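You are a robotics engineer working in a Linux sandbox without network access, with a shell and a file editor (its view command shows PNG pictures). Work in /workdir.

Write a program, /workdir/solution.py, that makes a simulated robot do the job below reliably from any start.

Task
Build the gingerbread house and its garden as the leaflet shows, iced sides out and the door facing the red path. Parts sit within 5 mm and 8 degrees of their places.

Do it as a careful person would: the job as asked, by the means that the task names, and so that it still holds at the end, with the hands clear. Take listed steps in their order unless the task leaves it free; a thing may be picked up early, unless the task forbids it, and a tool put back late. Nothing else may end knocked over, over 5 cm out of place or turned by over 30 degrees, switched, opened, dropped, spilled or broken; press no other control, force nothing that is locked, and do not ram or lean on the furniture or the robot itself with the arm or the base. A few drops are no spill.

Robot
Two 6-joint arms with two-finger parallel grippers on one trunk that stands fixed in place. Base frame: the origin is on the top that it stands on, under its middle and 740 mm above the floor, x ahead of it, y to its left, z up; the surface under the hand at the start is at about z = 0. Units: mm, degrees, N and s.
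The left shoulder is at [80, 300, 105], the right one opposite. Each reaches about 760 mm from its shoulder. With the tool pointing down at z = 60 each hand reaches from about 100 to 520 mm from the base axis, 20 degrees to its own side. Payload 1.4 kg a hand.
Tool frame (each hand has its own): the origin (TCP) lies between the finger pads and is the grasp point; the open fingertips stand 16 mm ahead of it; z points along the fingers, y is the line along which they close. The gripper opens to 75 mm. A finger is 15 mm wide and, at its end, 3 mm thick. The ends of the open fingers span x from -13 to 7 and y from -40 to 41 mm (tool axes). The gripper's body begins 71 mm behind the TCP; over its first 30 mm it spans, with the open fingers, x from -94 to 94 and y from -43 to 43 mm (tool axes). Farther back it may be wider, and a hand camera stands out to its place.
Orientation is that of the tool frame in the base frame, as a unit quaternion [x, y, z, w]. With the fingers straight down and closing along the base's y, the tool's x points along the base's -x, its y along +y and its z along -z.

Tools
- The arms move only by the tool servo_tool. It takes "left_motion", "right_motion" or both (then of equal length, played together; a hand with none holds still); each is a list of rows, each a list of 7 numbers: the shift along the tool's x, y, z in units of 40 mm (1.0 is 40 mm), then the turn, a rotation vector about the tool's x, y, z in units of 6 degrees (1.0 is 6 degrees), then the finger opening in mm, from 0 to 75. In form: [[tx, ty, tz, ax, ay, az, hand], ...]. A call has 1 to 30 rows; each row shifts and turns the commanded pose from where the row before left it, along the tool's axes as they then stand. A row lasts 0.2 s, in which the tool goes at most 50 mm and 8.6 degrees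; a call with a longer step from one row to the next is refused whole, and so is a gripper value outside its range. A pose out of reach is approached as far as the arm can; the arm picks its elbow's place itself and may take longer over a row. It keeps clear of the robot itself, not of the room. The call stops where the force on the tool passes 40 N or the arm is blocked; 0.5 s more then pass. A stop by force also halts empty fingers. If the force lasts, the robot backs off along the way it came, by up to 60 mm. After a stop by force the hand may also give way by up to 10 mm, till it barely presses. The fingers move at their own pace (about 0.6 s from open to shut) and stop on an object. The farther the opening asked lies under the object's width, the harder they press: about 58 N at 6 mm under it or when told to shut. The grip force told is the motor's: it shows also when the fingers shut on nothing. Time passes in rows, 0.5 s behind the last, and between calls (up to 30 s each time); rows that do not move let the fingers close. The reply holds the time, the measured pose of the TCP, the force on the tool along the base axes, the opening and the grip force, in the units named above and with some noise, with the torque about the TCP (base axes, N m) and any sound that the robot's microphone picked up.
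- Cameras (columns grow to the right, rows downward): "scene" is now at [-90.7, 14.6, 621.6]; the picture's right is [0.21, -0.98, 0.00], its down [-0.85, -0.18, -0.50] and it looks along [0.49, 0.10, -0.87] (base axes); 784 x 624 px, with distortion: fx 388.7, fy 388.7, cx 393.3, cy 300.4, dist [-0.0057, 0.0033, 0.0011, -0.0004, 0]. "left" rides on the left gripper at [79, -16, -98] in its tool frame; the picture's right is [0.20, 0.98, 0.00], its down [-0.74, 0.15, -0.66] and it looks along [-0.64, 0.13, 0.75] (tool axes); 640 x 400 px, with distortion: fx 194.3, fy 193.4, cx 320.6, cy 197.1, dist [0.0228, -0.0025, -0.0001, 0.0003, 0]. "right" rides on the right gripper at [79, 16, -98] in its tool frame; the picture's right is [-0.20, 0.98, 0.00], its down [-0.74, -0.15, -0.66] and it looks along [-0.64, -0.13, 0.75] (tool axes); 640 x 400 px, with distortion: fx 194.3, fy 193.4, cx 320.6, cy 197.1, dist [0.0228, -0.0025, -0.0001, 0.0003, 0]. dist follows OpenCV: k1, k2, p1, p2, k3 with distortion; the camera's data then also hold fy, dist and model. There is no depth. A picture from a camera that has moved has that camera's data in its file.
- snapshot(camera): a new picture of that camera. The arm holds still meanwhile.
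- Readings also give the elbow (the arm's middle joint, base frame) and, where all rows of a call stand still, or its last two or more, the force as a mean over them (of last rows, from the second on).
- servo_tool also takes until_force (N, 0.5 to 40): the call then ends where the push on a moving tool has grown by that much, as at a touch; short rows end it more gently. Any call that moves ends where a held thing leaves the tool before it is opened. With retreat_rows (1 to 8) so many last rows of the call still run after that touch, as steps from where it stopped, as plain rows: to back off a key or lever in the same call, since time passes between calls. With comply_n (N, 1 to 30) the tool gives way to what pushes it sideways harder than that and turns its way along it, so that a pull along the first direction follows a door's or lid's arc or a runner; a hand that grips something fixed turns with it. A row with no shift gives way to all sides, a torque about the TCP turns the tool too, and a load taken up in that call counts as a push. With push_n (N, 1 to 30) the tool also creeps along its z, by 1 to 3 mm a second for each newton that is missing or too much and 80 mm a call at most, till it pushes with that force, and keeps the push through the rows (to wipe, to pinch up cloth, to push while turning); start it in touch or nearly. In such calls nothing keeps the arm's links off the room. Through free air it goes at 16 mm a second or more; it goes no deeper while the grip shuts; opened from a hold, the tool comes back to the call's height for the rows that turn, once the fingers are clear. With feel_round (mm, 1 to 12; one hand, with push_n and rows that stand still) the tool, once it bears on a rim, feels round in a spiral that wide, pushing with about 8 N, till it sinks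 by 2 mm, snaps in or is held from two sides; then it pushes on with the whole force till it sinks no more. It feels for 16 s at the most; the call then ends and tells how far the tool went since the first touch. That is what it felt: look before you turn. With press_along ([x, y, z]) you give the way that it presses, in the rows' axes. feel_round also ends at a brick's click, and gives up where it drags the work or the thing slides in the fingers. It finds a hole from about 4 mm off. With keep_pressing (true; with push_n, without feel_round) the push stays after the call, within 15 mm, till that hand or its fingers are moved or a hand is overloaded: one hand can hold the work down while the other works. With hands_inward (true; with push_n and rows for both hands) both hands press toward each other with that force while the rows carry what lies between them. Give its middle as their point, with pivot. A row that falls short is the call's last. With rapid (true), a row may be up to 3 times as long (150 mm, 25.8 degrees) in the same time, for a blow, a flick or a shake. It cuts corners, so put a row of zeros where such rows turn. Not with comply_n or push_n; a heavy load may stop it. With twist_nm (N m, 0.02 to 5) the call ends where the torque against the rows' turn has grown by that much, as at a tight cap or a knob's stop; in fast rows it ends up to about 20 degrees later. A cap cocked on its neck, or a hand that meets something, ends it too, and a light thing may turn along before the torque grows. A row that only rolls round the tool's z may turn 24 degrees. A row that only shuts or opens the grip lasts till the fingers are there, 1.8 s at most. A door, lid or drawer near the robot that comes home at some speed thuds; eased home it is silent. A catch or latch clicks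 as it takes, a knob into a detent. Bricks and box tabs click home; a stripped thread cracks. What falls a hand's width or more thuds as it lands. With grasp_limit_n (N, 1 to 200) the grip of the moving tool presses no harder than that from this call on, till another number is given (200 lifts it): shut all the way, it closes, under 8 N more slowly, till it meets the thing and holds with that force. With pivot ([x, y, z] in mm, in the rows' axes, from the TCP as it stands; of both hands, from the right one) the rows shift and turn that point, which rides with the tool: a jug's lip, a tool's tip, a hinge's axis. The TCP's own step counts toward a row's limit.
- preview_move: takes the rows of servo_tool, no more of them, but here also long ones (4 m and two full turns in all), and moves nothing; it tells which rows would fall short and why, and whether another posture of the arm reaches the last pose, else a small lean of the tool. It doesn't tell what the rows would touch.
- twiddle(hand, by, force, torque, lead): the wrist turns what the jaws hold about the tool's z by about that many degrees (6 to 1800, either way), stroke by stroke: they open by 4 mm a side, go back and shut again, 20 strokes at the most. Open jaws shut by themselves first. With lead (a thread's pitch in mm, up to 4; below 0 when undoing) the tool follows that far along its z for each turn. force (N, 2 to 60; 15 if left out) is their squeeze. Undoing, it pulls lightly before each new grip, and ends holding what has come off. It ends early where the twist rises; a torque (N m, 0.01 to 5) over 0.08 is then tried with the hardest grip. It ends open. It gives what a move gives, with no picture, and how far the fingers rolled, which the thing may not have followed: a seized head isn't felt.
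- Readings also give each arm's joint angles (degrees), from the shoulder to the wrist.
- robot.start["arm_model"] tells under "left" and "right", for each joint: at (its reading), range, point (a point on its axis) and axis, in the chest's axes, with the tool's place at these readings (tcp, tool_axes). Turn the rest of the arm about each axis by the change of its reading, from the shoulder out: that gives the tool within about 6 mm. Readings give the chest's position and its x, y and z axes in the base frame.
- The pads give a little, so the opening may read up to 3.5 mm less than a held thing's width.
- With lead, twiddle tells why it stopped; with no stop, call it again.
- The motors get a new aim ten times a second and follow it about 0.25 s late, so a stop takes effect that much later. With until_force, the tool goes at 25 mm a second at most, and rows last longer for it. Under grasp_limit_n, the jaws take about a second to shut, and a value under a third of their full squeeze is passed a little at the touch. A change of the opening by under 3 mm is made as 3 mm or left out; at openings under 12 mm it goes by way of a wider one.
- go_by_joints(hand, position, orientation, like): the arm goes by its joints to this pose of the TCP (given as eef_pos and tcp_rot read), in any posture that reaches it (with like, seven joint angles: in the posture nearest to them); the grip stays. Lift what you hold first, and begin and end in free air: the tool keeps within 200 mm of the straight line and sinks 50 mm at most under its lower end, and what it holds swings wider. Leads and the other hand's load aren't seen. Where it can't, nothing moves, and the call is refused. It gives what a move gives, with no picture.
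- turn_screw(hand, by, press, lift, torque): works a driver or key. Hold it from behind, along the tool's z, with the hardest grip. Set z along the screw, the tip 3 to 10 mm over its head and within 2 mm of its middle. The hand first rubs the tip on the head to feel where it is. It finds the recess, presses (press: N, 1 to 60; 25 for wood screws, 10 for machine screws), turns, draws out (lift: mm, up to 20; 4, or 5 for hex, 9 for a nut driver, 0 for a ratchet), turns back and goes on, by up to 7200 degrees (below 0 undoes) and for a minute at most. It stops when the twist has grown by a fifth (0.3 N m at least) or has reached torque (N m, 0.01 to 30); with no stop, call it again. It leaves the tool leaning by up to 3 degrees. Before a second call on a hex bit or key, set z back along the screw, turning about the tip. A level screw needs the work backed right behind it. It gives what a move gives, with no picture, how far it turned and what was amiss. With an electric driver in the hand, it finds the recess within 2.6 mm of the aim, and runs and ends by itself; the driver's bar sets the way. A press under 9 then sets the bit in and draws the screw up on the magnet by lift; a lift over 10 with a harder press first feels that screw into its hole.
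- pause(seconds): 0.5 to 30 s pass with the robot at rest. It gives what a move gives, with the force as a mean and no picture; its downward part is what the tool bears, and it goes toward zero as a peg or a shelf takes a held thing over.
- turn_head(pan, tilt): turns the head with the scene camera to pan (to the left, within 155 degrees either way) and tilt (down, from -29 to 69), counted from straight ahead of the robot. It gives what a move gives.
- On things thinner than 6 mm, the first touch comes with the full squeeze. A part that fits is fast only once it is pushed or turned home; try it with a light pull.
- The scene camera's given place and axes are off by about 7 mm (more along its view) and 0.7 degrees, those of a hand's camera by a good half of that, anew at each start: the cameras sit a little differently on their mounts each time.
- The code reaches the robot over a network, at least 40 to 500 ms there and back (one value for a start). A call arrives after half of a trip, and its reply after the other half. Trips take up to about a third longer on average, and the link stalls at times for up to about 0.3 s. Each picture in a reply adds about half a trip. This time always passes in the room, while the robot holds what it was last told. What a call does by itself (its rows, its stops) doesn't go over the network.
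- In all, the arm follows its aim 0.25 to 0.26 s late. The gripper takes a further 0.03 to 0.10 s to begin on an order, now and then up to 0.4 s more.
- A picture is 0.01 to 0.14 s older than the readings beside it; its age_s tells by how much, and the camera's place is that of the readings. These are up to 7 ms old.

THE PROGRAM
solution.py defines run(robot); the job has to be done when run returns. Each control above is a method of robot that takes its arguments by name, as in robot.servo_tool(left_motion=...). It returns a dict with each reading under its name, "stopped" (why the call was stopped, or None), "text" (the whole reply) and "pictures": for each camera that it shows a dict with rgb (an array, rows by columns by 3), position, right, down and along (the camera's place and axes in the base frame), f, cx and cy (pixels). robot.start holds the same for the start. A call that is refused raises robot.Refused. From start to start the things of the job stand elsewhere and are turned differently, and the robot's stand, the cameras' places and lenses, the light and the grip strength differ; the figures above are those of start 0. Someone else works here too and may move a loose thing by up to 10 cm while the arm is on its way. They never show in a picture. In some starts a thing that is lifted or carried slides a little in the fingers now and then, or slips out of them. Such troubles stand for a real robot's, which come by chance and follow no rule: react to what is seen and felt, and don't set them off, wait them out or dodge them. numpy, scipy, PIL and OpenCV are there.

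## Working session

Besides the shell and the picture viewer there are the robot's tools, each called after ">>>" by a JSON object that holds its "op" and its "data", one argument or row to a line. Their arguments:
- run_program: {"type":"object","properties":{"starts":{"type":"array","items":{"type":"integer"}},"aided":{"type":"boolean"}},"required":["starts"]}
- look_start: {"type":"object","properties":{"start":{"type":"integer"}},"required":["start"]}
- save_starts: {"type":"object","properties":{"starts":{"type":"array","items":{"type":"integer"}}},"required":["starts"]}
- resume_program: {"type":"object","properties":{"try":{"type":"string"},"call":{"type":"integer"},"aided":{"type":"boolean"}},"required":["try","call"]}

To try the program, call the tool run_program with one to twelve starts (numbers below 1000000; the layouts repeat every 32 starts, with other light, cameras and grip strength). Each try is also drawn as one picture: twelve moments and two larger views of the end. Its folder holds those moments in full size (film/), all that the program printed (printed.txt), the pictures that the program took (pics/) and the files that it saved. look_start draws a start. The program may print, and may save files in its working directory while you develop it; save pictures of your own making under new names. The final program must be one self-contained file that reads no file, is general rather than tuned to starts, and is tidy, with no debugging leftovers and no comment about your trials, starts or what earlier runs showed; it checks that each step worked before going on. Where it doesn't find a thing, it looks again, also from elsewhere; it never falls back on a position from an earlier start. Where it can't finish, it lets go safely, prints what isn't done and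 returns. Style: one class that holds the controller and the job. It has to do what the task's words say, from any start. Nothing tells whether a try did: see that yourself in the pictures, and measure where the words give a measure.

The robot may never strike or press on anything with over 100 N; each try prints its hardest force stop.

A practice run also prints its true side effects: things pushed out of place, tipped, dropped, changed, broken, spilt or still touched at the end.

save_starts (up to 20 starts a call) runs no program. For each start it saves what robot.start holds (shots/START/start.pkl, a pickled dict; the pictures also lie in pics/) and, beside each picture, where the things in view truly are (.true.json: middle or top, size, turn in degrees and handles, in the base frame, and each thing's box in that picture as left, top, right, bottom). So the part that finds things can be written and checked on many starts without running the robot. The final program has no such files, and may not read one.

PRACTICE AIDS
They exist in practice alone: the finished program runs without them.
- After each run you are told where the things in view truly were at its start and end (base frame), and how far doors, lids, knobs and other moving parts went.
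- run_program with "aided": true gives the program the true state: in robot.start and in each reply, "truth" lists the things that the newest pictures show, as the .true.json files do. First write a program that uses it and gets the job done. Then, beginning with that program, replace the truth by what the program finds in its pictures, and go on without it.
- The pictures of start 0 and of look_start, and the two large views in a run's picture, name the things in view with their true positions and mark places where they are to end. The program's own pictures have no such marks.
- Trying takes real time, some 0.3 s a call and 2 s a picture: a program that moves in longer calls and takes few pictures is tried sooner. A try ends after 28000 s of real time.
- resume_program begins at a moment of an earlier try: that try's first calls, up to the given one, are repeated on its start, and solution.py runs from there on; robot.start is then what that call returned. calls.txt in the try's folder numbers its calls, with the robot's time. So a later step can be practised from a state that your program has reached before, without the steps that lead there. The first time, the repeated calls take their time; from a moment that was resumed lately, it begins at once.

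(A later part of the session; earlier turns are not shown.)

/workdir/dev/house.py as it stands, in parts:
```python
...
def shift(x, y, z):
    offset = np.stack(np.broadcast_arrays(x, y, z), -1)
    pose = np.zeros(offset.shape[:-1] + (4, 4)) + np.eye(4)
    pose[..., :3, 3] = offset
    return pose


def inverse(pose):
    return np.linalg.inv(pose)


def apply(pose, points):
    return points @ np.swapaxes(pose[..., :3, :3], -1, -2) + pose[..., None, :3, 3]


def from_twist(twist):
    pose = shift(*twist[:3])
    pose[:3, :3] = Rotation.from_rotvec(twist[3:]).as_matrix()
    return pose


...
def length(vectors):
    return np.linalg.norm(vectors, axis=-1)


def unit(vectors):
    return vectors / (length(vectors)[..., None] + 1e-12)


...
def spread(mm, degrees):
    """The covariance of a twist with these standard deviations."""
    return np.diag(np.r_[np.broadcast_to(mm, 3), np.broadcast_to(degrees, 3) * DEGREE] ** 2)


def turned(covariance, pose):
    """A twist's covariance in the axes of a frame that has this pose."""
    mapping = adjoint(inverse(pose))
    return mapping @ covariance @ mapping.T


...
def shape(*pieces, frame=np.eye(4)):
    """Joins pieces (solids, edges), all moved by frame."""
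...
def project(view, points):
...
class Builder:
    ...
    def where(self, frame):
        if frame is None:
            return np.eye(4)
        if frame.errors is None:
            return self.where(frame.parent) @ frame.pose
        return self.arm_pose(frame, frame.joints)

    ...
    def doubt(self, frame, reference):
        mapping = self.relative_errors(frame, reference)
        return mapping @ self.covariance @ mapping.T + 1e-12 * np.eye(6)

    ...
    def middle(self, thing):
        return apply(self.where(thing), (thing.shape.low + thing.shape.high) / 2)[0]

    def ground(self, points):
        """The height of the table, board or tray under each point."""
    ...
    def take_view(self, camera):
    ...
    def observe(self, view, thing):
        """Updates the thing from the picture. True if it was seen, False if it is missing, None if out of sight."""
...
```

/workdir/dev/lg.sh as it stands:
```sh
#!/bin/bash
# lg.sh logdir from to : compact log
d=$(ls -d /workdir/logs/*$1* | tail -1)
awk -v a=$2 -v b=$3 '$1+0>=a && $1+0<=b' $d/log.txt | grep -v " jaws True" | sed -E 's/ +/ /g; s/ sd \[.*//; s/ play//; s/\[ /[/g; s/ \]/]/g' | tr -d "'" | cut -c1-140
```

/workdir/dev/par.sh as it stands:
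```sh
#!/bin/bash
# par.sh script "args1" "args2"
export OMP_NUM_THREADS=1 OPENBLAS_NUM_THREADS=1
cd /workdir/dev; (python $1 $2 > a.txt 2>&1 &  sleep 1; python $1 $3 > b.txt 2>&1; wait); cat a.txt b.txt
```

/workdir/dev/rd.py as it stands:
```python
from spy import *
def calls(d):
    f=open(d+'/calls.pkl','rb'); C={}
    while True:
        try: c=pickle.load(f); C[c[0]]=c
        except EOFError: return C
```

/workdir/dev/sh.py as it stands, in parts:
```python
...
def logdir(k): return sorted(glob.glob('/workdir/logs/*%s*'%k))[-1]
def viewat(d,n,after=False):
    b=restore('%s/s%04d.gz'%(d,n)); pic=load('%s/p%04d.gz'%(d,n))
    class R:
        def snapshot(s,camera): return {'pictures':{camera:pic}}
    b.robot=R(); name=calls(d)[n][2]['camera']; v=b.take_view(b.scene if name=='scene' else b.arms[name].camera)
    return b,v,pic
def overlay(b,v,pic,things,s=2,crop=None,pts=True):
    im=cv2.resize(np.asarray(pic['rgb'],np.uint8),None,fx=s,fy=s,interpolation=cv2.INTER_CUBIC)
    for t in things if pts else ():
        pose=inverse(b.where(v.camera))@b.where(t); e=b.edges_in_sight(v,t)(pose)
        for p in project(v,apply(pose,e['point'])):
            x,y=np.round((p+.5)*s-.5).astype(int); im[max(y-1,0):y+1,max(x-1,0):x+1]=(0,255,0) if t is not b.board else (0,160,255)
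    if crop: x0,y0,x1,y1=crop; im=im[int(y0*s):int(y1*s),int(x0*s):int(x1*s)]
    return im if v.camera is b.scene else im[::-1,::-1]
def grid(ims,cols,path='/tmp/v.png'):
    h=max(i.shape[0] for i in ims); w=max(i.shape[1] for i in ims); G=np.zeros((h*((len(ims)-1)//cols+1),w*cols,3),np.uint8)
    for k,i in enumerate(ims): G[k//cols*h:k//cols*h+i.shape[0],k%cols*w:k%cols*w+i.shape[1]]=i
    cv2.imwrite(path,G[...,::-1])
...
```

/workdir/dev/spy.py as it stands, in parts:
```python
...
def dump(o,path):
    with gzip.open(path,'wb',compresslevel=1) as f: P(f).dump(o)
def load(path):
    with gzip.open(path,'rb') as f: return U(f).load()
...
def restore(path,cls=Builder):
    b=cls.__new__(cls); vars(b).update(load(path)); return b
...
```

```bash
cd /workdir/dev; cat > a_.py <<'E'
from sh import *
for k,n in (('4872',219),('4872',250),('4892',385),('4896',243),('4886',313)):
    C=calls(logdir(k))
    T=C[n][3].get('truth')
    print(k,n,C[n][1])
    for t in T or []:
        if 'loll' in str(t).lower() or 'board' in str(t.get('name','')): print('   ',{a:v for a,v in t.items() if a not in ('box',)})
E
python a_.py; python sh.py 4872 215 217 219 222 "crop=(220,60,420,220)"
```

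```text
4872 219 snapshot
    {'name': 'snow board', 'centre': [360.0, 160.0, 9.0], 'size': [276.0, 212.0, 18.0], 'yaw': -88.0, 'tilt': 0, 'foot_top_z': [0.0, 18.0]}
    {'name': 'red lollipop', 'centre': [171.0, -137.0, 8.0], 'size': [25.0, 25.0, 68.0], 'yaw': 142.0, 'tilt': 81, 'foot_top_z': [-13.0, 29.0]}
4872 250 snapshot
    {'name': 'snow board', 'centre': [360.0, 160.0, 9.0], 'size': [276.0, 212.0, 18.0], 'yaw': -88.0, 'tilt': 0, 'foot_top_z': [0.0, 18.0]}
    {'name': 'red lollipop', 'centre': [171.0, -137.0, 8.0], 'size': [25.0, 25.0, 68.0], 'yaw': 142.0, 'tilt': 81, 'foot_top_z': [-13.0, 29.0]}
4892 385 snapshot
    {'name': 'snow board', 'centre': [353.0, -136.0, 9.0], 'size': [276.0, 212.0, 18.0], 'yaw': -90.0, 'tilt': 0, 'foot_top_z': [0.0, 18.0]}
    {'name': 'red lollipop', 'centre': [343.0, -648.0, 8.0], 'size': [25.0, 25.0, 68.0], 'yaw': 87.0, 'tilt': 81, 'foot_top_z': [-13.0, 29.0]}
4896 243 snapshot
    {'name': 'snow board', 'centre': [327.0, -120.0, 9.0], 'size': [276.0, 212.0, 18.0], 'yaw': -92.0, 'tilt': 0, 'foot_top_z': [0.0, 18.0]}
    {'name': 'red lollipop', 'centre': [490.0, -634.0, 8.0], 'size': [25.0, 25.0, 68.0], 'yaw': 140.0, 'tilt': 81, 'foot_top_z': [-13.0, 29.0]}
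4886 313 snapshot
    {'name': 'snow board', 'centre': [340.0, 159.0, 9.0], 'size': [276.0, 212.0, 18.0], 'yaw': -85.0, 'tilt': 0, 'foot_top_z': [0.0, 18.0]}
    {'name': 'red lollipop', 'centre': [137.0, -149.0, 8.0], 'size': [25.0, 25.0, 68.0], 'yaw': -96.0, 'tilt': 81, 'foot_top_z': [-13.0, 29.0]}
```

View /tmp/v.png

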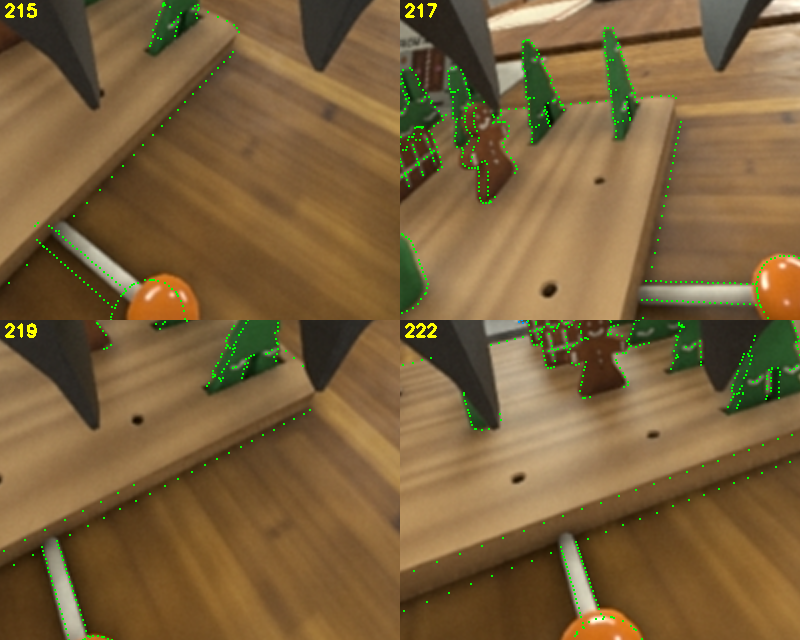

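```bash
cd /workdir/dev; cat > a_.py <<'E'
from sh import *
for k,n in (('4872',251),('4892',386),('4896',244),('4886',314)):
    d=logdir(k); C=calls(d); b=restore(d+'/m%04d.gz'%n)
    T={}
    for c in C.values():
        if c[0]<=n:
            for t in c[3].get('truth') or []: T[t['name']]=t
    print(k,'board',tw(b.where(b.board)),T['snow board']['centre'],T['snow board']['yaw']+90)
    for nm,t in b.trays.items(): print('   ',nm,tw(b.where(t)))
    print('   ',[(a,T[a]['centre'],T[a]['yaw']) for a in T if 'board' in a or 'tray' in a])
    for a in b.arms.values(): print('   ',a.name,'off',a.errors[:6],'sag',a.errors[6:12].round(2).tolist(),'rng',a.errors[12:18],'foot',a.errors[24:27],a.errors[27:]/DEGREE,'cam',tw(inverse(CAMERA_MOUNTS[a.name])@a.camera.pose))
    print('    scene',tw(b.scene.pose))
E
python a_.py; ./lg.sh 4872 1 60 | grep -v travel | head -70
```

```text
4872 board [367.  166.5  18.   -0.    0.1   3.2] [360.0, 160.0, 9.0] 2.0
    rack [311.8 482.4  16.    0.1   0.    3.6]
    tray [ 359.5 -128.4   15.9    0.     0.     1. ]
    [('snow board', [360.0, 160.0, 9.0], -88.0)]
    left off [ 0.   0.3 -0.7 -2.3 -1.7  0.9] sag [0.0, 0.05, -0.01, 0.49, 0.97, 1.39] rng [ 0.1 -0.   0.1 -0.2 -0.1 -0. ] foot [-3.3  0.3  0.7] [-0.1 -0.5  0.3] cam [-0.  -0.7 -3.3 -0.1 -0.2  0.3]
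    right off [ 1.9 -0.8 -0.3 -6.2  0.5 -1.8] sag [0.0, 0.05, 0.12, 0.12, 2.75, 1.67] rng [-0.1  0.   0.1 -0.1 -0.   0. ] foot [-3.3  1.2 -1.3] [-0.4 -0.5 -0.2] cam [ 2.1 -5.   2.3 -0.3  0.4 -0.1]
    scene [  1.2 -11.9  -0.2   0.   -0.   -0.4]
4892 board [ 351.1 -137.    18.2   -0.     0.1    0.4] [353.0, -136.0, 9.0] 0.0
    rack [309.7 184.3  15.7   0.    0.   -3.9]
    tray [ 347.3 -437.1   15.9    0.     0.     0.4]
    [('snow board', [353.0, -136.0, 9.0], -90.0), ('gingerbread house right board', [345.0, -435.0, 12.0], -90.0), ('gingerbread house left board', [310.0, 186.0, 8.0], -94.0)]
    left off [ 0.4 -0.2 -0.3  1.1  0.6 -2.5] sag [0.0, 0.04, 0.11, 0.48, 0.88, 0.53] rng [-0.1 -0.1 -0.1  0.  -0.1 -0. ] foot [ 1.2  0.5 -0.4] [ 0.1 -0.3 -0.1] cam [-0.6 -4.   2.6  0.2 -0.2  0.4]
    right off [ 0.7  0.3 -1.  -1.3 -0.1 -2.7] sag [0.0, 0.05, 0.1, 0.6, 1.27, 0.31] rng [ 0.1  0.3  0.1  0.   0.1 -0.1] foot [-3.2 -2.1  0.2] [-0.  -0.5 -0.3] cam [ 3.7 -2.4 -9.5 -0.5  0.8  0. ]
    scene [ 1.5  6.   7.9 -0.4 -0.2 -1. ]
4896 board [ 322.1 -121.    18.2   -0.1   -0.    -2.5] [327.0, -120.0, 9.0] -2.0
    rack [335.8 174.8  15.8   0.1   0.1  -2.3]
    tray [ 338.3 -437.3   15.9   -0.     0.1   -0.5]
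    [('snow board', [327.0, -120.0, 9.0], -92.0), ('gingerbread house left board', [338.0, 175.0, 8.0], -92.0), ('gingerbread house right board', [345.0, -435.0, 12.0], -90.0)]
    left off [-0.9 -0.1  0.4  0.1 -1.2 -3.6] sag [0.0, 0.05, -0.03, 0.08, 1.07, 1.68] rng [-0.1  0.1  0.  -0.1  0.1  0. ] foot [-0.4  2.4  0.3] [ 0.  -0.4  0.1] cam [ 0.3 -4.1 -0.2  0.   0.1  0.4]
    right off [-0.4 -0.4 -0.4  0.8 -0.4 -3.7] sag [0.0, 0.08, 0.12, 0.59, 1.04, 0.19] rng [ 0.1  0.1  0.2  0.1 -0.  -0.1] foot [-0.1  0.8  0.4] [-0.  -0.3 -0. ] cam [ 2.8 -1.8 -1.8  0.1 -0.1 -0.4]
    scene [ 5.6  0.3  2.5 -0.7  0.3  0.2]
4886 board [339.6 158.2  18.1   0.1   0.1   5. ] [340.0, 159.0, 9.0] 5.0
    rack [310.2 477.4  15.8   0.1   0.   -7.1]
    tray [ 346.7 -136.2   16.     0.    -0.     0.2]
    [('snow board', [340.0, 159.0, 9.0], -85.0)]
    left off [ 0.5 -0.   0.4 -0.8  0.8 -5.5] sag [0.0, 0.05, -0.08, 0.63, 1.26, 0.67] rng [ 0.   0.2  0.3  0.1 -0.1 -0.1] foot [-0.6  2.9  1.3] [ 0.1 -0.4  0.1] cam [ 0.5 -1.8  5.6 -0.3 -0.4 -0.1]
    right off [ 0.4 -0.8 -0.1 -1.3  0.6 -0.6] sag [0.0, 0.06, 0.13, 0.49, 0.97, 0.47] rng [ 0.   0.2  0.1 -0.  -0.1 -0.1] foot [-0.8 -0.9  0.2] [-0.1 -0.3 -0.1] cam [-0.8  2.9  2.7  0.2  0.3 -0.1]
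    scene [ 2.7 -2.5 -7.7 -0.  -0.  -0.6]
 1 settle glide left 17 at [376.9 296.5 170.7] lag [-0.5 0.3 -2.1] F [-0.5 0.7 -0.6] w 75.0 
 2 settle glide right 17 at [382.5 -295.8 171.6] lag [-1. 0. -1.7] F [-1.4 0.4 -0.1] w 75.0 
 6 found board scene [353.3 169.5 9.]
 6 found tray scene [347. -123.1 43.]
 6 found tray scene [297.1 485.4 65.5]
 7 found roof scene [216.7 280.8 20.]
 7 found red lollipop scene [172.5 -129.4 5.2]
 7 found orange lollipop scene [326.3 -287.5 9.8]
 7 found yellow gumdrop scene [139.9 77.2 15.4]
 13 see left board True [n369 q0.90 e182 b-0.0, n369 q0.90 e182 b-0.0] d [4.3 -4.2 -9.9 -0.4 2.9 0.4]
 15 see left board True [n394 q0.83 e166 b-0.0, n394 q0.83 e166 b-0.0] d [-7.5 -10.4 5.7 -0.3 2.4 0.5]
 17 see left board True [n346 q0.80 e135 b-0.0, n346 q0.81 e142 b-0.0] d [2.8 -0.2 -0.1 0.1 0. -0.1]
 19 see left board True [n365 q0.78 e136 b-0.0, n362 q0.79 e141 b-0.0] d [-1.8 -2.6 2.1 0. 0.7 0.5]
 21 see left front gable True [n187 q0.61 e39 b0.2, n187 q0.61 e39 b0.1] d [-2.4 -2.5 -0.5 0.6 0.5 0.3]
 21 see left back gable True [n71 q0.70 e20 b0.1, n71 q0.72 e22 b-0.1] d [-0.1 -0.6 0.3 0.8 0.1 0.7]
 21 see left wall True [n39 q0.92 e20 b0.0, n43 q0.78 e16 b-0.0] d [0.3 0.2 -0.2 0.9 0.4 0.6]
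 21 see left wall None [] d [0. 0. 0. 0. -0. 0.]
 23 see left front gable True [n69 q0.87 e32 b-0.2, n72 q0.88 e34 b-0.2] d [0.3 -0.3 1.1 0. 0.1 -0.1]
 23 see left back gable True [n140 q0.57 e23 b0.1, n139 q0.52 e16 b0.0] d [0.3 0.1 0.1 -0.1 0.3 0.1]
 23 see left wall True [n225 q0.61 e40 b0.0, n219 q0.73 e64 b0.0] d [-1.2 -2.8 -1. -1.2 0.2 -0.3]
 23 see left wall False [n187 q0.50 e19 b0.0, n188 q0.51 e20 b0.0] d [0. 0. 0. 0. 0. -0.]
 25 see left front gable True [n52 q0.93 e28 b-0.2, n57 q0.94 e31 b-0.2] d [1. -0. 1. 0.1 -0.2 -0.]
 25 see left back gable True [n126 q0.55 e18 b-0.1, n127 q0.58 e23 b-0.1] d [-0.7 0.3 0.1 0.1 0.1 -0.2]
 25 see left wall True [n188 q0.79 e69 b0.1, n186 q0.79 e68 b0.1] d [0.3 0.5 -0.1 -0.1 0.2 0.4]
 25 see left wall True [n285 q0.64 e61 b-0.1, n281 q0.66 e64 b-0.0] d [-0.5 -2.5 -0.4 -0.5 0.5 0.5]
 28 see right board True [n177 q0.87 e80 b0.1, n177 q0.88 e82 b0.0] d [5.4 -29.2 -19.7 -3.5 4.5 -1.2]
 30 see right board False [n382 q0.14 e-99 b0.0, n384 q0.14 e-99 b-0.0] d [-0. -0. 0. 0. 0. 0.]
 32 see right board False [n378 q0.10 e-117 b-0.1, n376 q0.16 e-93 b0.1] d [0. 0. -0. -0. 0. -0.]
 34 see right board True [n384 q0.83 e161 b-0.1, n384 q0.84 e166 b-0.1] d [-4.1 -3.1 -3.7 -1.9 0.7 0.4]
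 36 see right lower tree True [n152 q0.69 e37 b-0.1, n152 q0.70 e38 b-0.1] d [6.7 -3.3 0.9 0.3 -0.3 0.3]
 36 see right lower tree None [] d [0. -0. 0. 0. -0. -0.]
 36 see right upper tree None [] d [0. -0. 0. 0. -0. -0.]
 36 see right upper tree None [] d [0. 0. 0. 0. -0. -0.]
 36 see right fence True [n141 q0.73 e39 b-0.1, n141 q0.73 e39 b-0.1] d [3.1 -1.4 -1.1 -1. -0.1 0.5]
 36 see right fence True [n43 q0.78 e14 b0.0, n43 q0.81 e16 b0.0] d [2.4 0.1 -0.3 -0.4 0.1 0.5]
 36 see right man None [] d [0. 0. 0. -0. -0. -0.]
 36 see right purple gumdrop True [n50 q0.72 e16 b1.0, n50 q0.75 e17 b1.0] d [1.2 -0.5 0.9 0.4 0.2 -0.]
 36 see right green gumdrop None [] d [0. 0. 0. -0. -0. 0.]
 36 see right candy stick True [n23 q0.83 e9 b0.1, n23 q0.83 e9 b0.1] d [0.1 -0.1 0.2 0.4 0.1 0.]
 38 see right lower tree True [n70 q0.79 e27 b-0.4, n69 q0.76 e24 b-0.4] d [-0.2 -1.6 -4.4 -0. 0.6 -0.3]
 38 see right lower tree True [n88 q0.77 e32 b-0.3, n89 q0.78 e33 b-0.3] d [-0.3 0.6 -0.8 0.8 0.1 0.1]
 38 see right upper tree True [n148 q0.69 e37 b-0.4, n144 q0.71 e38 b-0.4] d [-0.1 1.3 -0.6 0.8 -0. 0.1]
 38 see right upper tree True [n151 q0.63 e29 b-0.2, n149 q0.64 e31 b-0.2] d [0.2 1.7 -0.4 0.4 0. 0.5]
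 38 see right fence True [n121 q0.78 e46 b-0.5, n123 q0.78 e46 b-0.4] d [0.2 0.3 0.5 0.2 0.2 0.1]
 38 see right fence True [n105 q0.64 e24 b-0.1, n104 q0.65 e26 b-0.1] d [0.5 -0.1 0.2 0.3 0.3 0.3]
 38 see right man True [n116 q0.54 e14 b0.1, n116 q0.58 e18 b0.1] d [1. -0.2 0.1 0.6 0.2 -0.7]
 38 see right purple gumdrop None [] d [0. 0. 0. -0. -0. -0.]
 38 see right green gumdrop None [] d [0. 0. 0. -0. -0. -0.]
 38 see right candy stick None [] d [-0. 0. -0. -0. 0. 0.]
 40 see right lower tree True [n78 q0.73 e24 b0.2, n77 q0.78 e28 b0.4] d [-2.5 0.4 -1.3 -0.7 0.6 1.1]
 40 see right lower tree True [n82 q0.77 e30 b0.1, n84 q0.78 e31 b0.0] d [0.9 0.7 -0.2 -0.8 0.3 0.3]
 40 see right upper tree True [n95 q0.78 e32 b0.0, n95 q0.79 e33 b-0.0] d [1.1 0.4 0.1 -0.4 0.1 0.2]
 40 see right upper tree True [n96 q0.74 e29 b-0.3, n95 q0.72 e27 b-0.3] d [0.2 0.1 -0. 0.1 -0. 0.2]
 40 see right fence True [n68 q0.73 e20 b-0.1, n65 q0.72 e20 b-0.1] d [0.6 1.3 -0.4 0.5 -0. -0.5]
 40 see right fence True [n136 q0.52 e16 b-0.1, n141 q0.60 e27 b0.2] d [-1. 0.3 -0.1 1.5 0. 0.]
 40 see right man True [n110 q0.60 e19 b0.0, n108 q0.60 e18 b0.1] d [-0.1 -0.4 0.1 -0.6 0.3 0.3]
 40 see right purple gumdrop None [] d [0. -0. -0. 0. -0. 0.]
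 40 see right green gumdrop True [n29 q0.89 e13 b0.7, n29 q0.90 e14 b0.6] d [1.2 -1.2 0.8 0.3 0.2 0.2]
 40 see right candy stick None [] d [0. 0. 0. -0. -0. -0.]
42 t92 MOVE roof [228.2 272.8 21.6]
 45 found roof left [227.4 274.5 26.3]
 47 see left roof True [n395 q0.75 e133 b-0.1, n395 q0.74 e132 b-0.1] d [0.4 -2.5 -0.9 -0.6 -0.1 0.2]
 49 see left roof True [n385 q0.68 e105 b-0.2, n383 q0.69 e107 b-0.3] d [1.4 0.2 0.3 0.3 -0.3 -0.2]
49 t109 plan roof left cost 24.6 0.8s
 51 see left roof True [n369 q0.77 e133 b-0.0, n368 q0.78 e138 b-0.1] d [-1. 0.7 0.2 0.1 0.1 0.1]
 52 settle glide left 12 at [225.3 274. 40.2] lag [0.5 0.1 0.1] F [0.3 1.8 -0.3] w 39.9 
 53 see left roof True [n348 q0.71 e103 b-0.1, n347 q0.71 e106 b-0.2] d [0.4 0.3 0.2 0.1 -0.1 -0.2]
 54 grip pick left 1 at [225. 274.3 40.] lag [0.5 0.1 0.2] F [-1.9 0.8 0.2] w 20.1 
 55 settle glide left 13 at [224.1 273.8 59.9] lag [-0.6 -0.5 -0.] F [1. 1.1 0.] w 19.8 
 56 see left roof False [n333 q0.39 e-4 b-0.2, n328 q0.48 e26 b-0.1] d [0. -0. 0. -0. 0. 0.]
```

```bash
cd /workdir/dev; cat > a_.py <<'E'
from sh import *
for k in ('4872','4892','4896','4886'):
    d=logdir(k); seen={}
    for f in sorted(glob.glob(d+'/s*.gz'))[:330:2]:
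        b=restore(f)
        for i,p in enumerate(b.parts):
            if p.parent is None and p.found and p.looks>=2 and (i,p.setbacks>0) not in seen:
                seen[i,p.setbacks>0]=1; W=b.where(p); H=apply(W,p.shape.hull)
                print(k,f[-7:-3],p.name,W[:3,3],'low %.1f'%(H[:,2]-b.ground(H)).min(),'gr',np.unique(b.ground(H).round()),'sdz %.1f'%np.sqrt(turned(b.doubt(p,b.board),inverse(W)*[1,1,1,0]+shift(0,0,0)*[0,0,0,1])[2,2]))
E
python a_.py
```

```text
4872 0051 roof [228.3 272.7  20.2] low 0.5 gr [ 0. 18.] sdz 0.6
4872 0220 orange lollipop [ 344.4 -310.7    8. ] low -17.2 gr [ 0. 16.] sdz 1.2
4872 0251 red lollipop [ 185.5 -156.1    5.5] low -6.5 gr [0.] sdz 1.4
4872 0401 yellow gumdrop [155.9  73.5  17. ] low 2.9 gr [0.] sdz 1.2
4872 0434 roof [262.3 623.5  20.5] low 0.6 gr [ 0. 16.] sdz 1.1
4872 0488 roof [117.2 -70.3   4.5] low -2.5 gr [0.] sdz 0.8
4892 0351 orange lollipop [  83.2 -117.2   11.8] low -0.3 gr [0.] sdz 0.8
4892 0386 red lollipop [ 371.7 -654.1    7.2] low -4.8 gr [0.] sdz 1.3
4892 0465 yellow gumdrop [ 180.8 -479.4   12.3] low 3.7 gr [0.] sdz 1.0
4892 0497 yellow gumdrop [198.2 162.2  26.3] low 1.8 gr [16.] sdz 1.0
4892 0557 roof [246.8 253.3  22.4] low -0.3 gr [16.] sdz 0.8
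4892 0585 roof [218.1 -93.3  20.6] low 1.4 gr [ 0. 18.] sdz 0.6
4896 0243 orange lollipop [ 650.  -549.8    7.1] low -4.9 gr [0.] sdz 2.0
4896 0246 orange lollipop [ 649.9 -548.2    8. ] low -4.0 gr [0.] sdz 1.7
4896 0274 red lollipop [ 497.6 -623.     8.9] low -3.2 gr [0.] sdz 1.4
4896 0277 red lollipop [ 497.4 -622.9    9. ] low -3.1 gr [0.] sdz 1.4
4896 0348 yellow gumdrop [ 180.1 -167.7   17.2] low 3.0 gr [0.] sdz 1.0
4896 0382 roof [232.5 311.7  21.8] low 0.4 gr [ 0. 16.] sdz 0.8
4896 0544 roof [158.8  89.   19.4] low 0.7 gr [ 0. 16.] sdz 0.7
4886 0051 roof [293.6 147.5  25.4] low 0.3 gr [ 0. 18.] sdz 0.6
4886 0234 orange lollipop [ 459.3 -345.7   11.1] low -1.0 gr [0.] sdz 1.1
4886 0292 red lollipop [93.4  1.6 10.8] low -1.4 gr [0.] sdz 0.8
4886 0314 red lollipop [ 118.3 -148.8    6.7] low -5.2 gr [0.] sdz 1.5
4886 0408 yellow gumdrop [521.  -83.6  16.1] low 1.9 gr [0.] sdz 1.4
4886 0447 roof [229.8 641.6  19.5] low 0.5 gr [ 0. 16.] sdz 0.8
```

```bash
cd /workdir/dev; cat > a_.py <<'E'
from sh import *
T={}
for k in ('4872','4892','4896','4886'):
    for c in calls(logdir(k)).values():
        for t in c[3].get('truth') or []: T.setdefault(t['name'],[]).append((k,c[0],t))
for n,L in T.items(): print(n,len(L),{a:v for a,v in L[-1][2].items() if a not in('name','box')})
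E
python a_.py; cat resid.py; grep -h "grip pick" ../logs/30171*/log.txt | awk '{print $NF}' | tr '\n' ' '
```

```text
snow board 4818 {'centre': [341.0, 158.0, 9.0], 'size': [276.0, 212.0, 18.0], 'yaw': -85.0, 'tilt': 0, 'foot_top_z': [0.0, 18.0]}
front gable 4788 {'centre': [307.0, 154.0, 70.0], 'size': [110.0, 10.0, 126.0], 'yaw': -85.0, 'tilt': 0, 'foot_top_z': [7.0, 133.0]}
side wall 8944 {'centre': [372.0, 109.0, 42.0], 'size': [111.0, 7.0, 70.0], 'yaw': 5.0, 'tilt': 0, 'foot_top_z': [7.0, 77.0]}
roof panel 9569 {'centre': [230.0, 643.0, 25.0], 'size': [94.0, 158.0, 25.0], 'yaw': 8.0, 'tilt': 8, 'foot_top_z': [0.0, 50.0]}
lower tree half 9248 {'centre': [457.0, -103.0, 39.0], 'size': [56.0, 7.0, 70.0], 'yaw': 0.0, 'tilt': 0, 'foot_top_z': [5.0, 74.0]}
upper tree half 9144 {'centre': [457.0, -231.0, 45.0], 'size': [56.0, 7.0, 82.0], 'yaw': 0.0, 'tilt': 0, 'foot_top_z': [4.0, 86.0]}
garden fence 9247 {'centre': [381.0, -103.0, 27.0], 'size': [48.0, 7.0, 46.0], 'yaw': 0.0, 'tilt': 0, 'foot_top_z': [5.0, 50.0]}
back gable 4785 {'centre': [428.0, 164.0, 70.0], 'size': [110.0, 7.0, 126.0], 'yaw': 95.0, 'tilt': 0, 'foot_top_z': [7.0, 133.0]}
gingerbread man 4453 {'centre': [381.0, -167.0, 37.0], 'size': [40.0, 7.0, 65.0], 'yaw': 0.0, 'tilt': 0, 'foot_top_z': [5.0, 70.0]}
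candy stick 4715 {'centre': [235.0, -135.0, 26.0], 'size': [150.0, 12.0, 12.0], 'yaw': -90.0, 'tilt': 0, 'foot_top_z': [20.0, 32.0]}
red lollipop 4201 {'centre': [137.0, -149.0, 8.0], 'size': [25.0, 25.0, 68.0], 'yaw': -96.0, 'tilt': 81, 'foot_top_z': [-13.0, 29.0]}
orange lollipop 1560 {'centre': [404.0, 274.0, 40.0], 'size': [25.0, 25.0, 68.0], 'yaw': 73.0, 'tilt': 7, 'foot_top_z': [5.0, 76.0]}
yellow gumdrop 602 {'centre': [520.0, -84.0, 15.0], 'size': [18.0, 18.0, 29.0], 'yaw': 18.0, 'tilt': 0, 'foot_top_z': [0.0, 29.0]}
purple gumdrop 332 {'centre': [305.0, -103.0, 31.0], 'size': [18.0, 18.0, 29.0], 'yaw': 0.0, 'tilt': 0, 'foot_top_z': [16.0, 45.0]}
gingerbread house right board 113 {'centre': [345.0, -435.0, 12.0], 'size': [255.0, 300.0, 24.0], 'yaw': -90.0, 'tilt': 0, 'foot_top_z': [0.0, 24.0]}
gingerbread house left board 101 {'centre': [338.0, 175.0, 8.0], 'size': [255.0, 300.0, 16.0], 'yaw': -92.0, 'tilt': 0, 'foot_top_z': [0.0, 16.0]}
gingerbread house leaflet 63 {'centre': [600.0, -140.0, 133.0], 'size': [420.0, 193.0, 265.0], 'yaw': -90.0, 'tilt': 0, 'foot_top_z': [0.0, 265.0]}
green gumdrop 177 {'centre': [305.0, -167.0, 31.0], 'size': [18.0, 18.0, 29.0], 'yaw': 0.0, 'tilt': 0, 'foot_top_z': [16.0, 45.0]}
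folded green t-shirt 28 {'centre': [91.0, -519.0, 52.0], 'size': [189.0, 229.0, 21.0], 'yaw': -90.0, 'tilt': 0, 'foot_top_z': [42.0, 62.0]}
folded grey t-shirt 11 {'centre': [97.0, -825.0, 31.0], 'size': [189.0, 229.0, 21.0], 'yaw': -89.0, 'tilt': 0, 'foot_top_z': [18.0, 43.0]}
blue t-shirt 7 {'centre': [383.0, -832.0, 35.0], 'corners': [[261.0, -812.0, 5.0], [356.0, -916.0, 23.0], [491.0, -854.0, 34.0], [358.0, -725.0, 12.0]], 'top_z': 102.0, 'own_corners': [[358.0, -859.0, 5.0], [369.0, -800.0, 5.0], [352.0, -741.0, 5.0], [428.0, -877.0, 5.0]], 'lies_open': 0.2, 'neck': [394.0, -819.0, 62.0]}
washing tub 8 {'centre': [375.0, -820.0, 30.0], 'size': [230.0, 270.0, 60.0], 'yaw': -90.0, 'tilt': 0, 'foot_top_z': [0.0, 60.0]}
folded red t-shirt 14 {'centre': [100.0, -821.0, 10.0], 'size': [189.0, 229.0, 21.0], 'yaw': -91.0, 'tilt': 0, 'foot_top_z': [-2.0, 22.0]}
# collect edge residuals (mm, along 'out') per shape from logged runs -> resid.pkl
from sh import *
import re
R={}
for k in sys.argv[1:]:
    d=logdir(k); seen={}
    for l in open(d+'/log.txt'):
        m=re.match(r'\s+(\d+) see (left|right) (.*?) (True|False)',l)
        if m and m[3]!='jaws': seen.setdefault(int(m[1]),set()).add(m[3])
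    C=calls(d)
    for n,names in seen.items():
        b=restore('%s/s%04d.gz'%(d,n)); pic=load('%s/p%04d.gz'%(d,n)); b.robot=Record(snapshot=lambda camera:{'pictures':{camera:pic}})
        v=b.take_view(b.arms[C[n][2]['camera']].camera)
        for t in b.known():
            if t.name in names and length(b.middle(t)-b.where(v.camera)[:3,3])<260:
                r=b.fit(v,t,t.slack)
                if not r or r.quality<.5 or len(r.edges)<40: continue
                P=inverse(b.where(v.camera))@b.where(t)@from_twist(r.twist); e=r.edges
                px,nr,_,sl=linearise(v,P,e); g=dot(np.einsum('ni,nij->nj',nr,sl)[:,:3],e['out']); off,st=measure_edges(v,e,px,nr,2.5)
                R.setdefault(t.name,[]).append((e,off,g,st,r.hits))
pickle.dump({k:[np.concatenate(x) for x in zip(*v)] for k,v in R.items()},open('resid.pkl','wb')); print({k:len(v) for k,v in R.items()})
20.1 6.3 5.4 5.4 6.0 4.8 5.4 15.9 16.2 15.6 15.9 20.4 20.4 6.6 6.6 6.3 4.8 6.0 5.1 5.1 5.4 5.1 20.7 6.6 5.3 5.9 5.7 5.7 21.3 21.3 4.4 16.1 16.1 16.3 20.2 20.7 5.7 5.7 5.2 5.0 5.0 6.5 21.1 16.1 15.9 15.9 16.1 15.9 20.1 20.2 6.1 5.0 5.2 5.2 45.4 45.3 5.2 5.2 5.8 5.8 5.5 5.5 15.7 15.9 15.7 20.3 20.3 4.6 5.2 4.6 4.6 4.6 5.2 5.2 5.2 4.6 4.6 4.3 5.2 4.9 4.9 4.3 6.1 5.5 4.6 5.5 5.2 5.5 5.5 5.5 45.5 5.2 5.2 45.5 5.5 45.5 45.5 5.2 5.5 45.5 45.5 
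```

```bash
cd /workdir/dev; ./lg.sh 4892 379 386;  ./lg.sh 4886 307 314; cat > a_.py <<'E'
from sh import *
ims=[]
for k,ns,name in (('4892',(383,385),'red lollipop'),('4886',(311,313),'red lollipop'),('4872',(398,400),'yellow gumdrop')):
    d=logdir(k)
    for n in ns:
        b,v,pic=viewat(d,n); p=[p for p in b.parts if p.name==name][0]; b.observe(v,p)
        c=project(v,apply(inverse(b.where(v.camera)),b.middle(p)))[0]; print(b.where(v.camera)[:3,3],b.middle(p))
        ims.append(np.ascontiguousarray(overlay(b,v,pic,[p],3,(max(c[0]-55,0),max(c[1]-55,0),max(c[0]-55,0)+110,max(c[1]-55,0)+110))))
grid(ims,3)
E
python a_.py
```

```text
379 t794 MOVE red lollipop [345.3 -646.4 11.6]
 380 travel face right 24 at [348.4 -636.1 106.2] lag [1.3 -0.6 5.4] F [-0.1 0.1 3.8] w 34.9 
 381 found red lollipop right [351.1 -652.4 4.8]
 382 travel face right 9 at [371.5 -646.9 89.4] lag [0.9 0.5 2.2] F [-5.3 5.9 -3.1] w 34.9 
 383 see right red lollipop True [n97 q0.87 e45 b0.2, n99 q0.87 e47 b0.3] d [1. 2.5 -1.9 -0.2 0. 0.8]
 384 travel face right 10 at [369.5 -641.5 75.4] lag [2. 1. -3.4] F [2.6 -2.6 -0.5] w 34.9 
 385 see right red lollipop True [n101 q0.84 e42 b0.1, n90 q0.84 e38 b0.1] d [-1. -1.8 1. 0.2 -0.6 -1.4]
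385 t809 TROUBLE no way to take the red lollipop to its place
386 t809 MOVE red lollipop [350.1 -651.7 4.2]
307 t658 gone roof [134.5 107.8 11.2]
 307 found roof scene [99.4 140.4 13.6]
307 t658 MOVE red lollipop [139.2 -151. 9.8]
 308 travel face right 5 at [176.5 -154.4 79.9] lag [1.2 1.1 2.7] F [-0.2 2.1 1.2] w 18.3 
 309 found red lollipop right [139.7 -151. 4.8]
 310 travel face right 6 at [138.2 -127.4 78.6] lag [0. 0.2 -1.4] F [2. -0.9 -0.8] w 18.3 
 311 see right red lollipop True [n82 q0.82 e34 b-0.3, n85 q0.86 e39 b-0.2] d [-1.1 -0.7 -2.1 -0.1 0.5 -0.1]
 312 travel face right 9 at [159.2 -200.4 82.6] lag [1. -0.1 -1.9] F [-0.5 1.4 -0.4] w 18.3 
 313 see right red lollipop True [n109 q0.78 e40 b-0.2, n109 q0.87 e50 b-0.0] d [2.2 -0.2 0.4 -0.3 1.8 -9.5]
313 t667 TROUBLE no way to take the red lollipop to its place
314 t667 MOVE red lollipop [140.1 -149.8 4.]
[ 265.6 -696.2  160.7] [ 349.4 -651.2    4.3]
[ 254.  -570.6   94.3] [ 350.1 -651.7    4.2]
[  22.3 -167.7   97.6] [ 140.6 -150.3    5.3]
[  75.9 -168.2  168.4] [ 140.1 -149.8    4. ]Traceback (most recent call last):
  File "/workdir/dev/a_.py", line 6, in <module>
    b,v,pic=viewat(d,n); p=[p for p in b.parts if p.name==name][0]; b.observe(v,p)
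            ~~~~~~^^^^^
  File "/workdir/dev/sh.py", line 7, in viewat
    b=restore('%s/s%04d.gz'%(d,n)); pic=load('%s/p%04d.gz'%(d,n))
  File "/workdir/dev/spy.py", line 21, in restore
    b=cls.__new__(cls); vars(b).update(load(path)); return b
                                       ~~~~^^^^^^
  File "/workdir/dev/spy.py", line 18, in load
    with gzip.open(path,'rb') as f: return U(f).load()
         ~~~~~~~~~^^^^^^^^^^^
    binary_file = GzipFile(filename, gz_mode, compresslevel)
    fileobj = self.myfileobj = builtins.open(filename, mode or 'rb')
                               ~~~~~~~~~~~~~^^^^^^^^^^^^^^^^^^^^^^^^
FileNotFoundError: [Errno 2] No such file or directory: '/workdir/logs/30171506_4872/s0398.gz'
```

View /tmp/v.png

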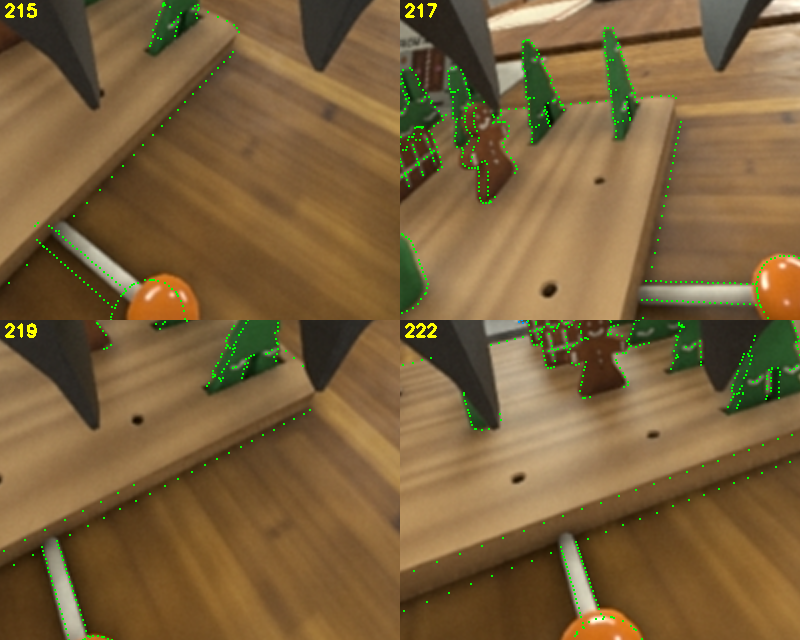

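```bash
cd /workdir/dev; cat > tri.py <<'E'
from sh import *
import re
def views(k,name,a,z):
    d=logdir(k); N=sorted({int(m[1]) for l in open(d+'/log.txt') if (m:=re.match(r'\s+(\d+) see (left|right) %s True'%name,l)) and a<=int(m[1])<=z})
    return d,N
def tri(k,name,a,z,pt=(0,0,0),pick=None):
    d,N=views(k,name,a,z); C=calls(d); E,D,S=[],[],[]
    last=restore('%s/s%04d.gz'%(d,N[0]))
    for n in N:
        b=restore('%s/s%04d.gz'%(d,n)); pic=load('%s/p%04d.gz'%(d,n)); b.robot=Record(snapshot=lambda camera:{'pictures':{camera:pic}})
        h=C[n][2]['camera']; arm=b.arms[h]; v=b.take_view(arm.camera); p=[p for p in b.parts if p.name==name][0]
        r=b.fit(v,p,spread(4,4)); 
        if r.quality<.6: continue
        P=inverse(b.where(v.camera))@b.where(p)@from_twist(r.twist); c=apply(P,np.array(pt,float))[0]
        A=last.arms[h]; A.joints=arm.joints; A.errors[18:24]=0; W=last.where(A.camera)
        E.append(W[:3,3]); D.append(W[:3,:3]@unit(c)); S.append((length(c),r.bias))
    E,D,S=map(np.array,(E,D,S)); M=np.eye(3)-D[:,:,None]*D[:,None]
    X=np.linalg.solve(M.sum(0),np.einsum('nij,nj->i',M,E))
    print(k,name,len(E),'tri',X,'miss',length(np.einsum('nij,nj->ni',M,X-E)),'\n    fit/true dist %',100*(S[:,0]/length(X-E)-1),'bias',S[:,1])
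if __name__=='__main__':
    tri('4872','orange lollipop',214,243); tri('4872','red lollipop',245,272); tri('4892','red lollipop',380,410); tri('4896','red lollipop',270,300); tri('4886','red lollipop',308,340)
E
python tri.py
```

```text
4872 orange lollipop 10 tri [ 344.4 -310.8   11.4] miss [1.2 0.5 1.1 1.8 1.2 1.1 2.5 1.8 1.2 1.5] 
    fit/true dist % [0.9 5.  2.4 1.8 4.9 1.9 3.4 1.1 4.9 5.1] bias [-0.2  0.2  0.2 -0.2 -0.  -0.1  0.1 -0.2  0.2  0.2]
4872 red lollipop 8 tri [ 183.7 -156.7    6. ] miss [3.9 0.3 1.4 1.7 2.  4.1 2.  3. ] 
    fit/true dist % [ 0.3 -0.5  0.4  1.3  1.  -0.8  1.   0.1] bias [ 0.1  0.1  0.1  0.2  0.2 -0.1  0.1  0.1]
4892 red lollipop 10 tri [ 368.9 -652.7   11.1] miss [0.7 0.3 0.8 1.2 0.4 0.7 0.6 1.9 0.7 0.7] 
    fit/true dist % [0.9 4.  2.  4.  4.6 4.5 1.5 3.  3.1 4.2] bias [ 0.1  0.1 -0.1 -0.   0.   0.2 -0.2 -0.1  0.2  0.2]
4896 red lollipop 10 tri [ 496.6 -623.5    9.3] miss [0.3 1.  1.8 0.8 0.5 0.6 0.6 0.8 0.8 0.9] 
    fit/true dist % [ 0.5  1.4  2.8  1.9 -1.3  0.7 -1.5  2.3 -1.   2. ] bias [-0.1 -0.1  0.1  0.1 -0.4 -0.1 -0.4  0.2 -0.4  0.1]
4886 red lollipop 10 tri [ 117.4 -150.3   12.1] miss [0.2 0.8 0.4 0.9 0.1 1.9 2.1 0.7 0.1 1.1] 
    fit/true dist % [4.1 3.5 3.  3.2 2.4 3.4 4.5 4.9 3.  6.1] bias [-0.2 -0.2 -0.1 -0.2 -0.2 -0.2 -0.  -0.2 -0.2 -0.1]
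```

```bash
cd /workdir/dev; python sh.py 4872 28 30 s=1 "crop=(0,0,640,400)"
```

```text
(no output)
```

View /tmp/v.png

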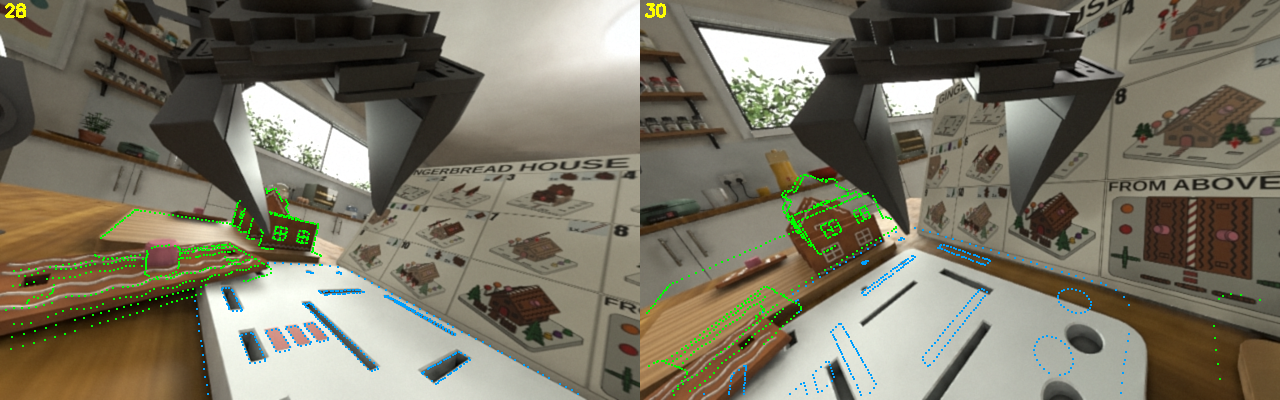

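```bash
cd /workdir/dev; cat > ext.py <<'E'
# extract camera<-board measurements from logs
from sh import *
import re
for k in sys.argv[1:]:
    k,_,lim=k.partition(':'); d=logdir(k); C=calls(d); out=[]
    for l in open(d+'/log.txt'):
        m=re.match(r'\s+(\d+) see (left|right) board (True|False) \[.n(\d+)',l)
        if not m or int(m[4])<110 or int(m[1])>int(lim or 9999): continue
        n=int(m[1]); b=restore('%s/s%04d.gz'%(d,n)); pic=load('%s/p%04d.gz'%(d,n)); b.robot=Record(snapshot=lambda camera:{'pictures':{camera:pic}})
        arm=b.arms[m[2]]; v=b.take_view(arm.camera)
        r=b.fit(v,b.board,spread(3,1) if m[3]=='True' else spread(15,3))
        if not r or r.quality<.68: continue
        P=inverse(b.where(v.camera))@b.where(b.board)@from_twist(r.twist)
        tb=[t for t in C[n][3].get('truth') or [] if t['name']=='snow board']
        out.append(dict(n=n,side=arm.side,q=arm.joints,P=P,I=r.information,held=arm.held and arm.held.name,truth=tb and tb[0],cmd=arm.command,jaws=arm.jaws.pose))
    pickle.dump(out,open('bv_%s.pkl'%k,'wb')); print(k,len(out))
E
time ./par.sh ext.py "4872 4896:420" "4892 4886"
```

```text
4872 130
4896 66
4892 98
4886 65
real	0m32.361s
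user	0m59.664s
sys	0m1.153s
```

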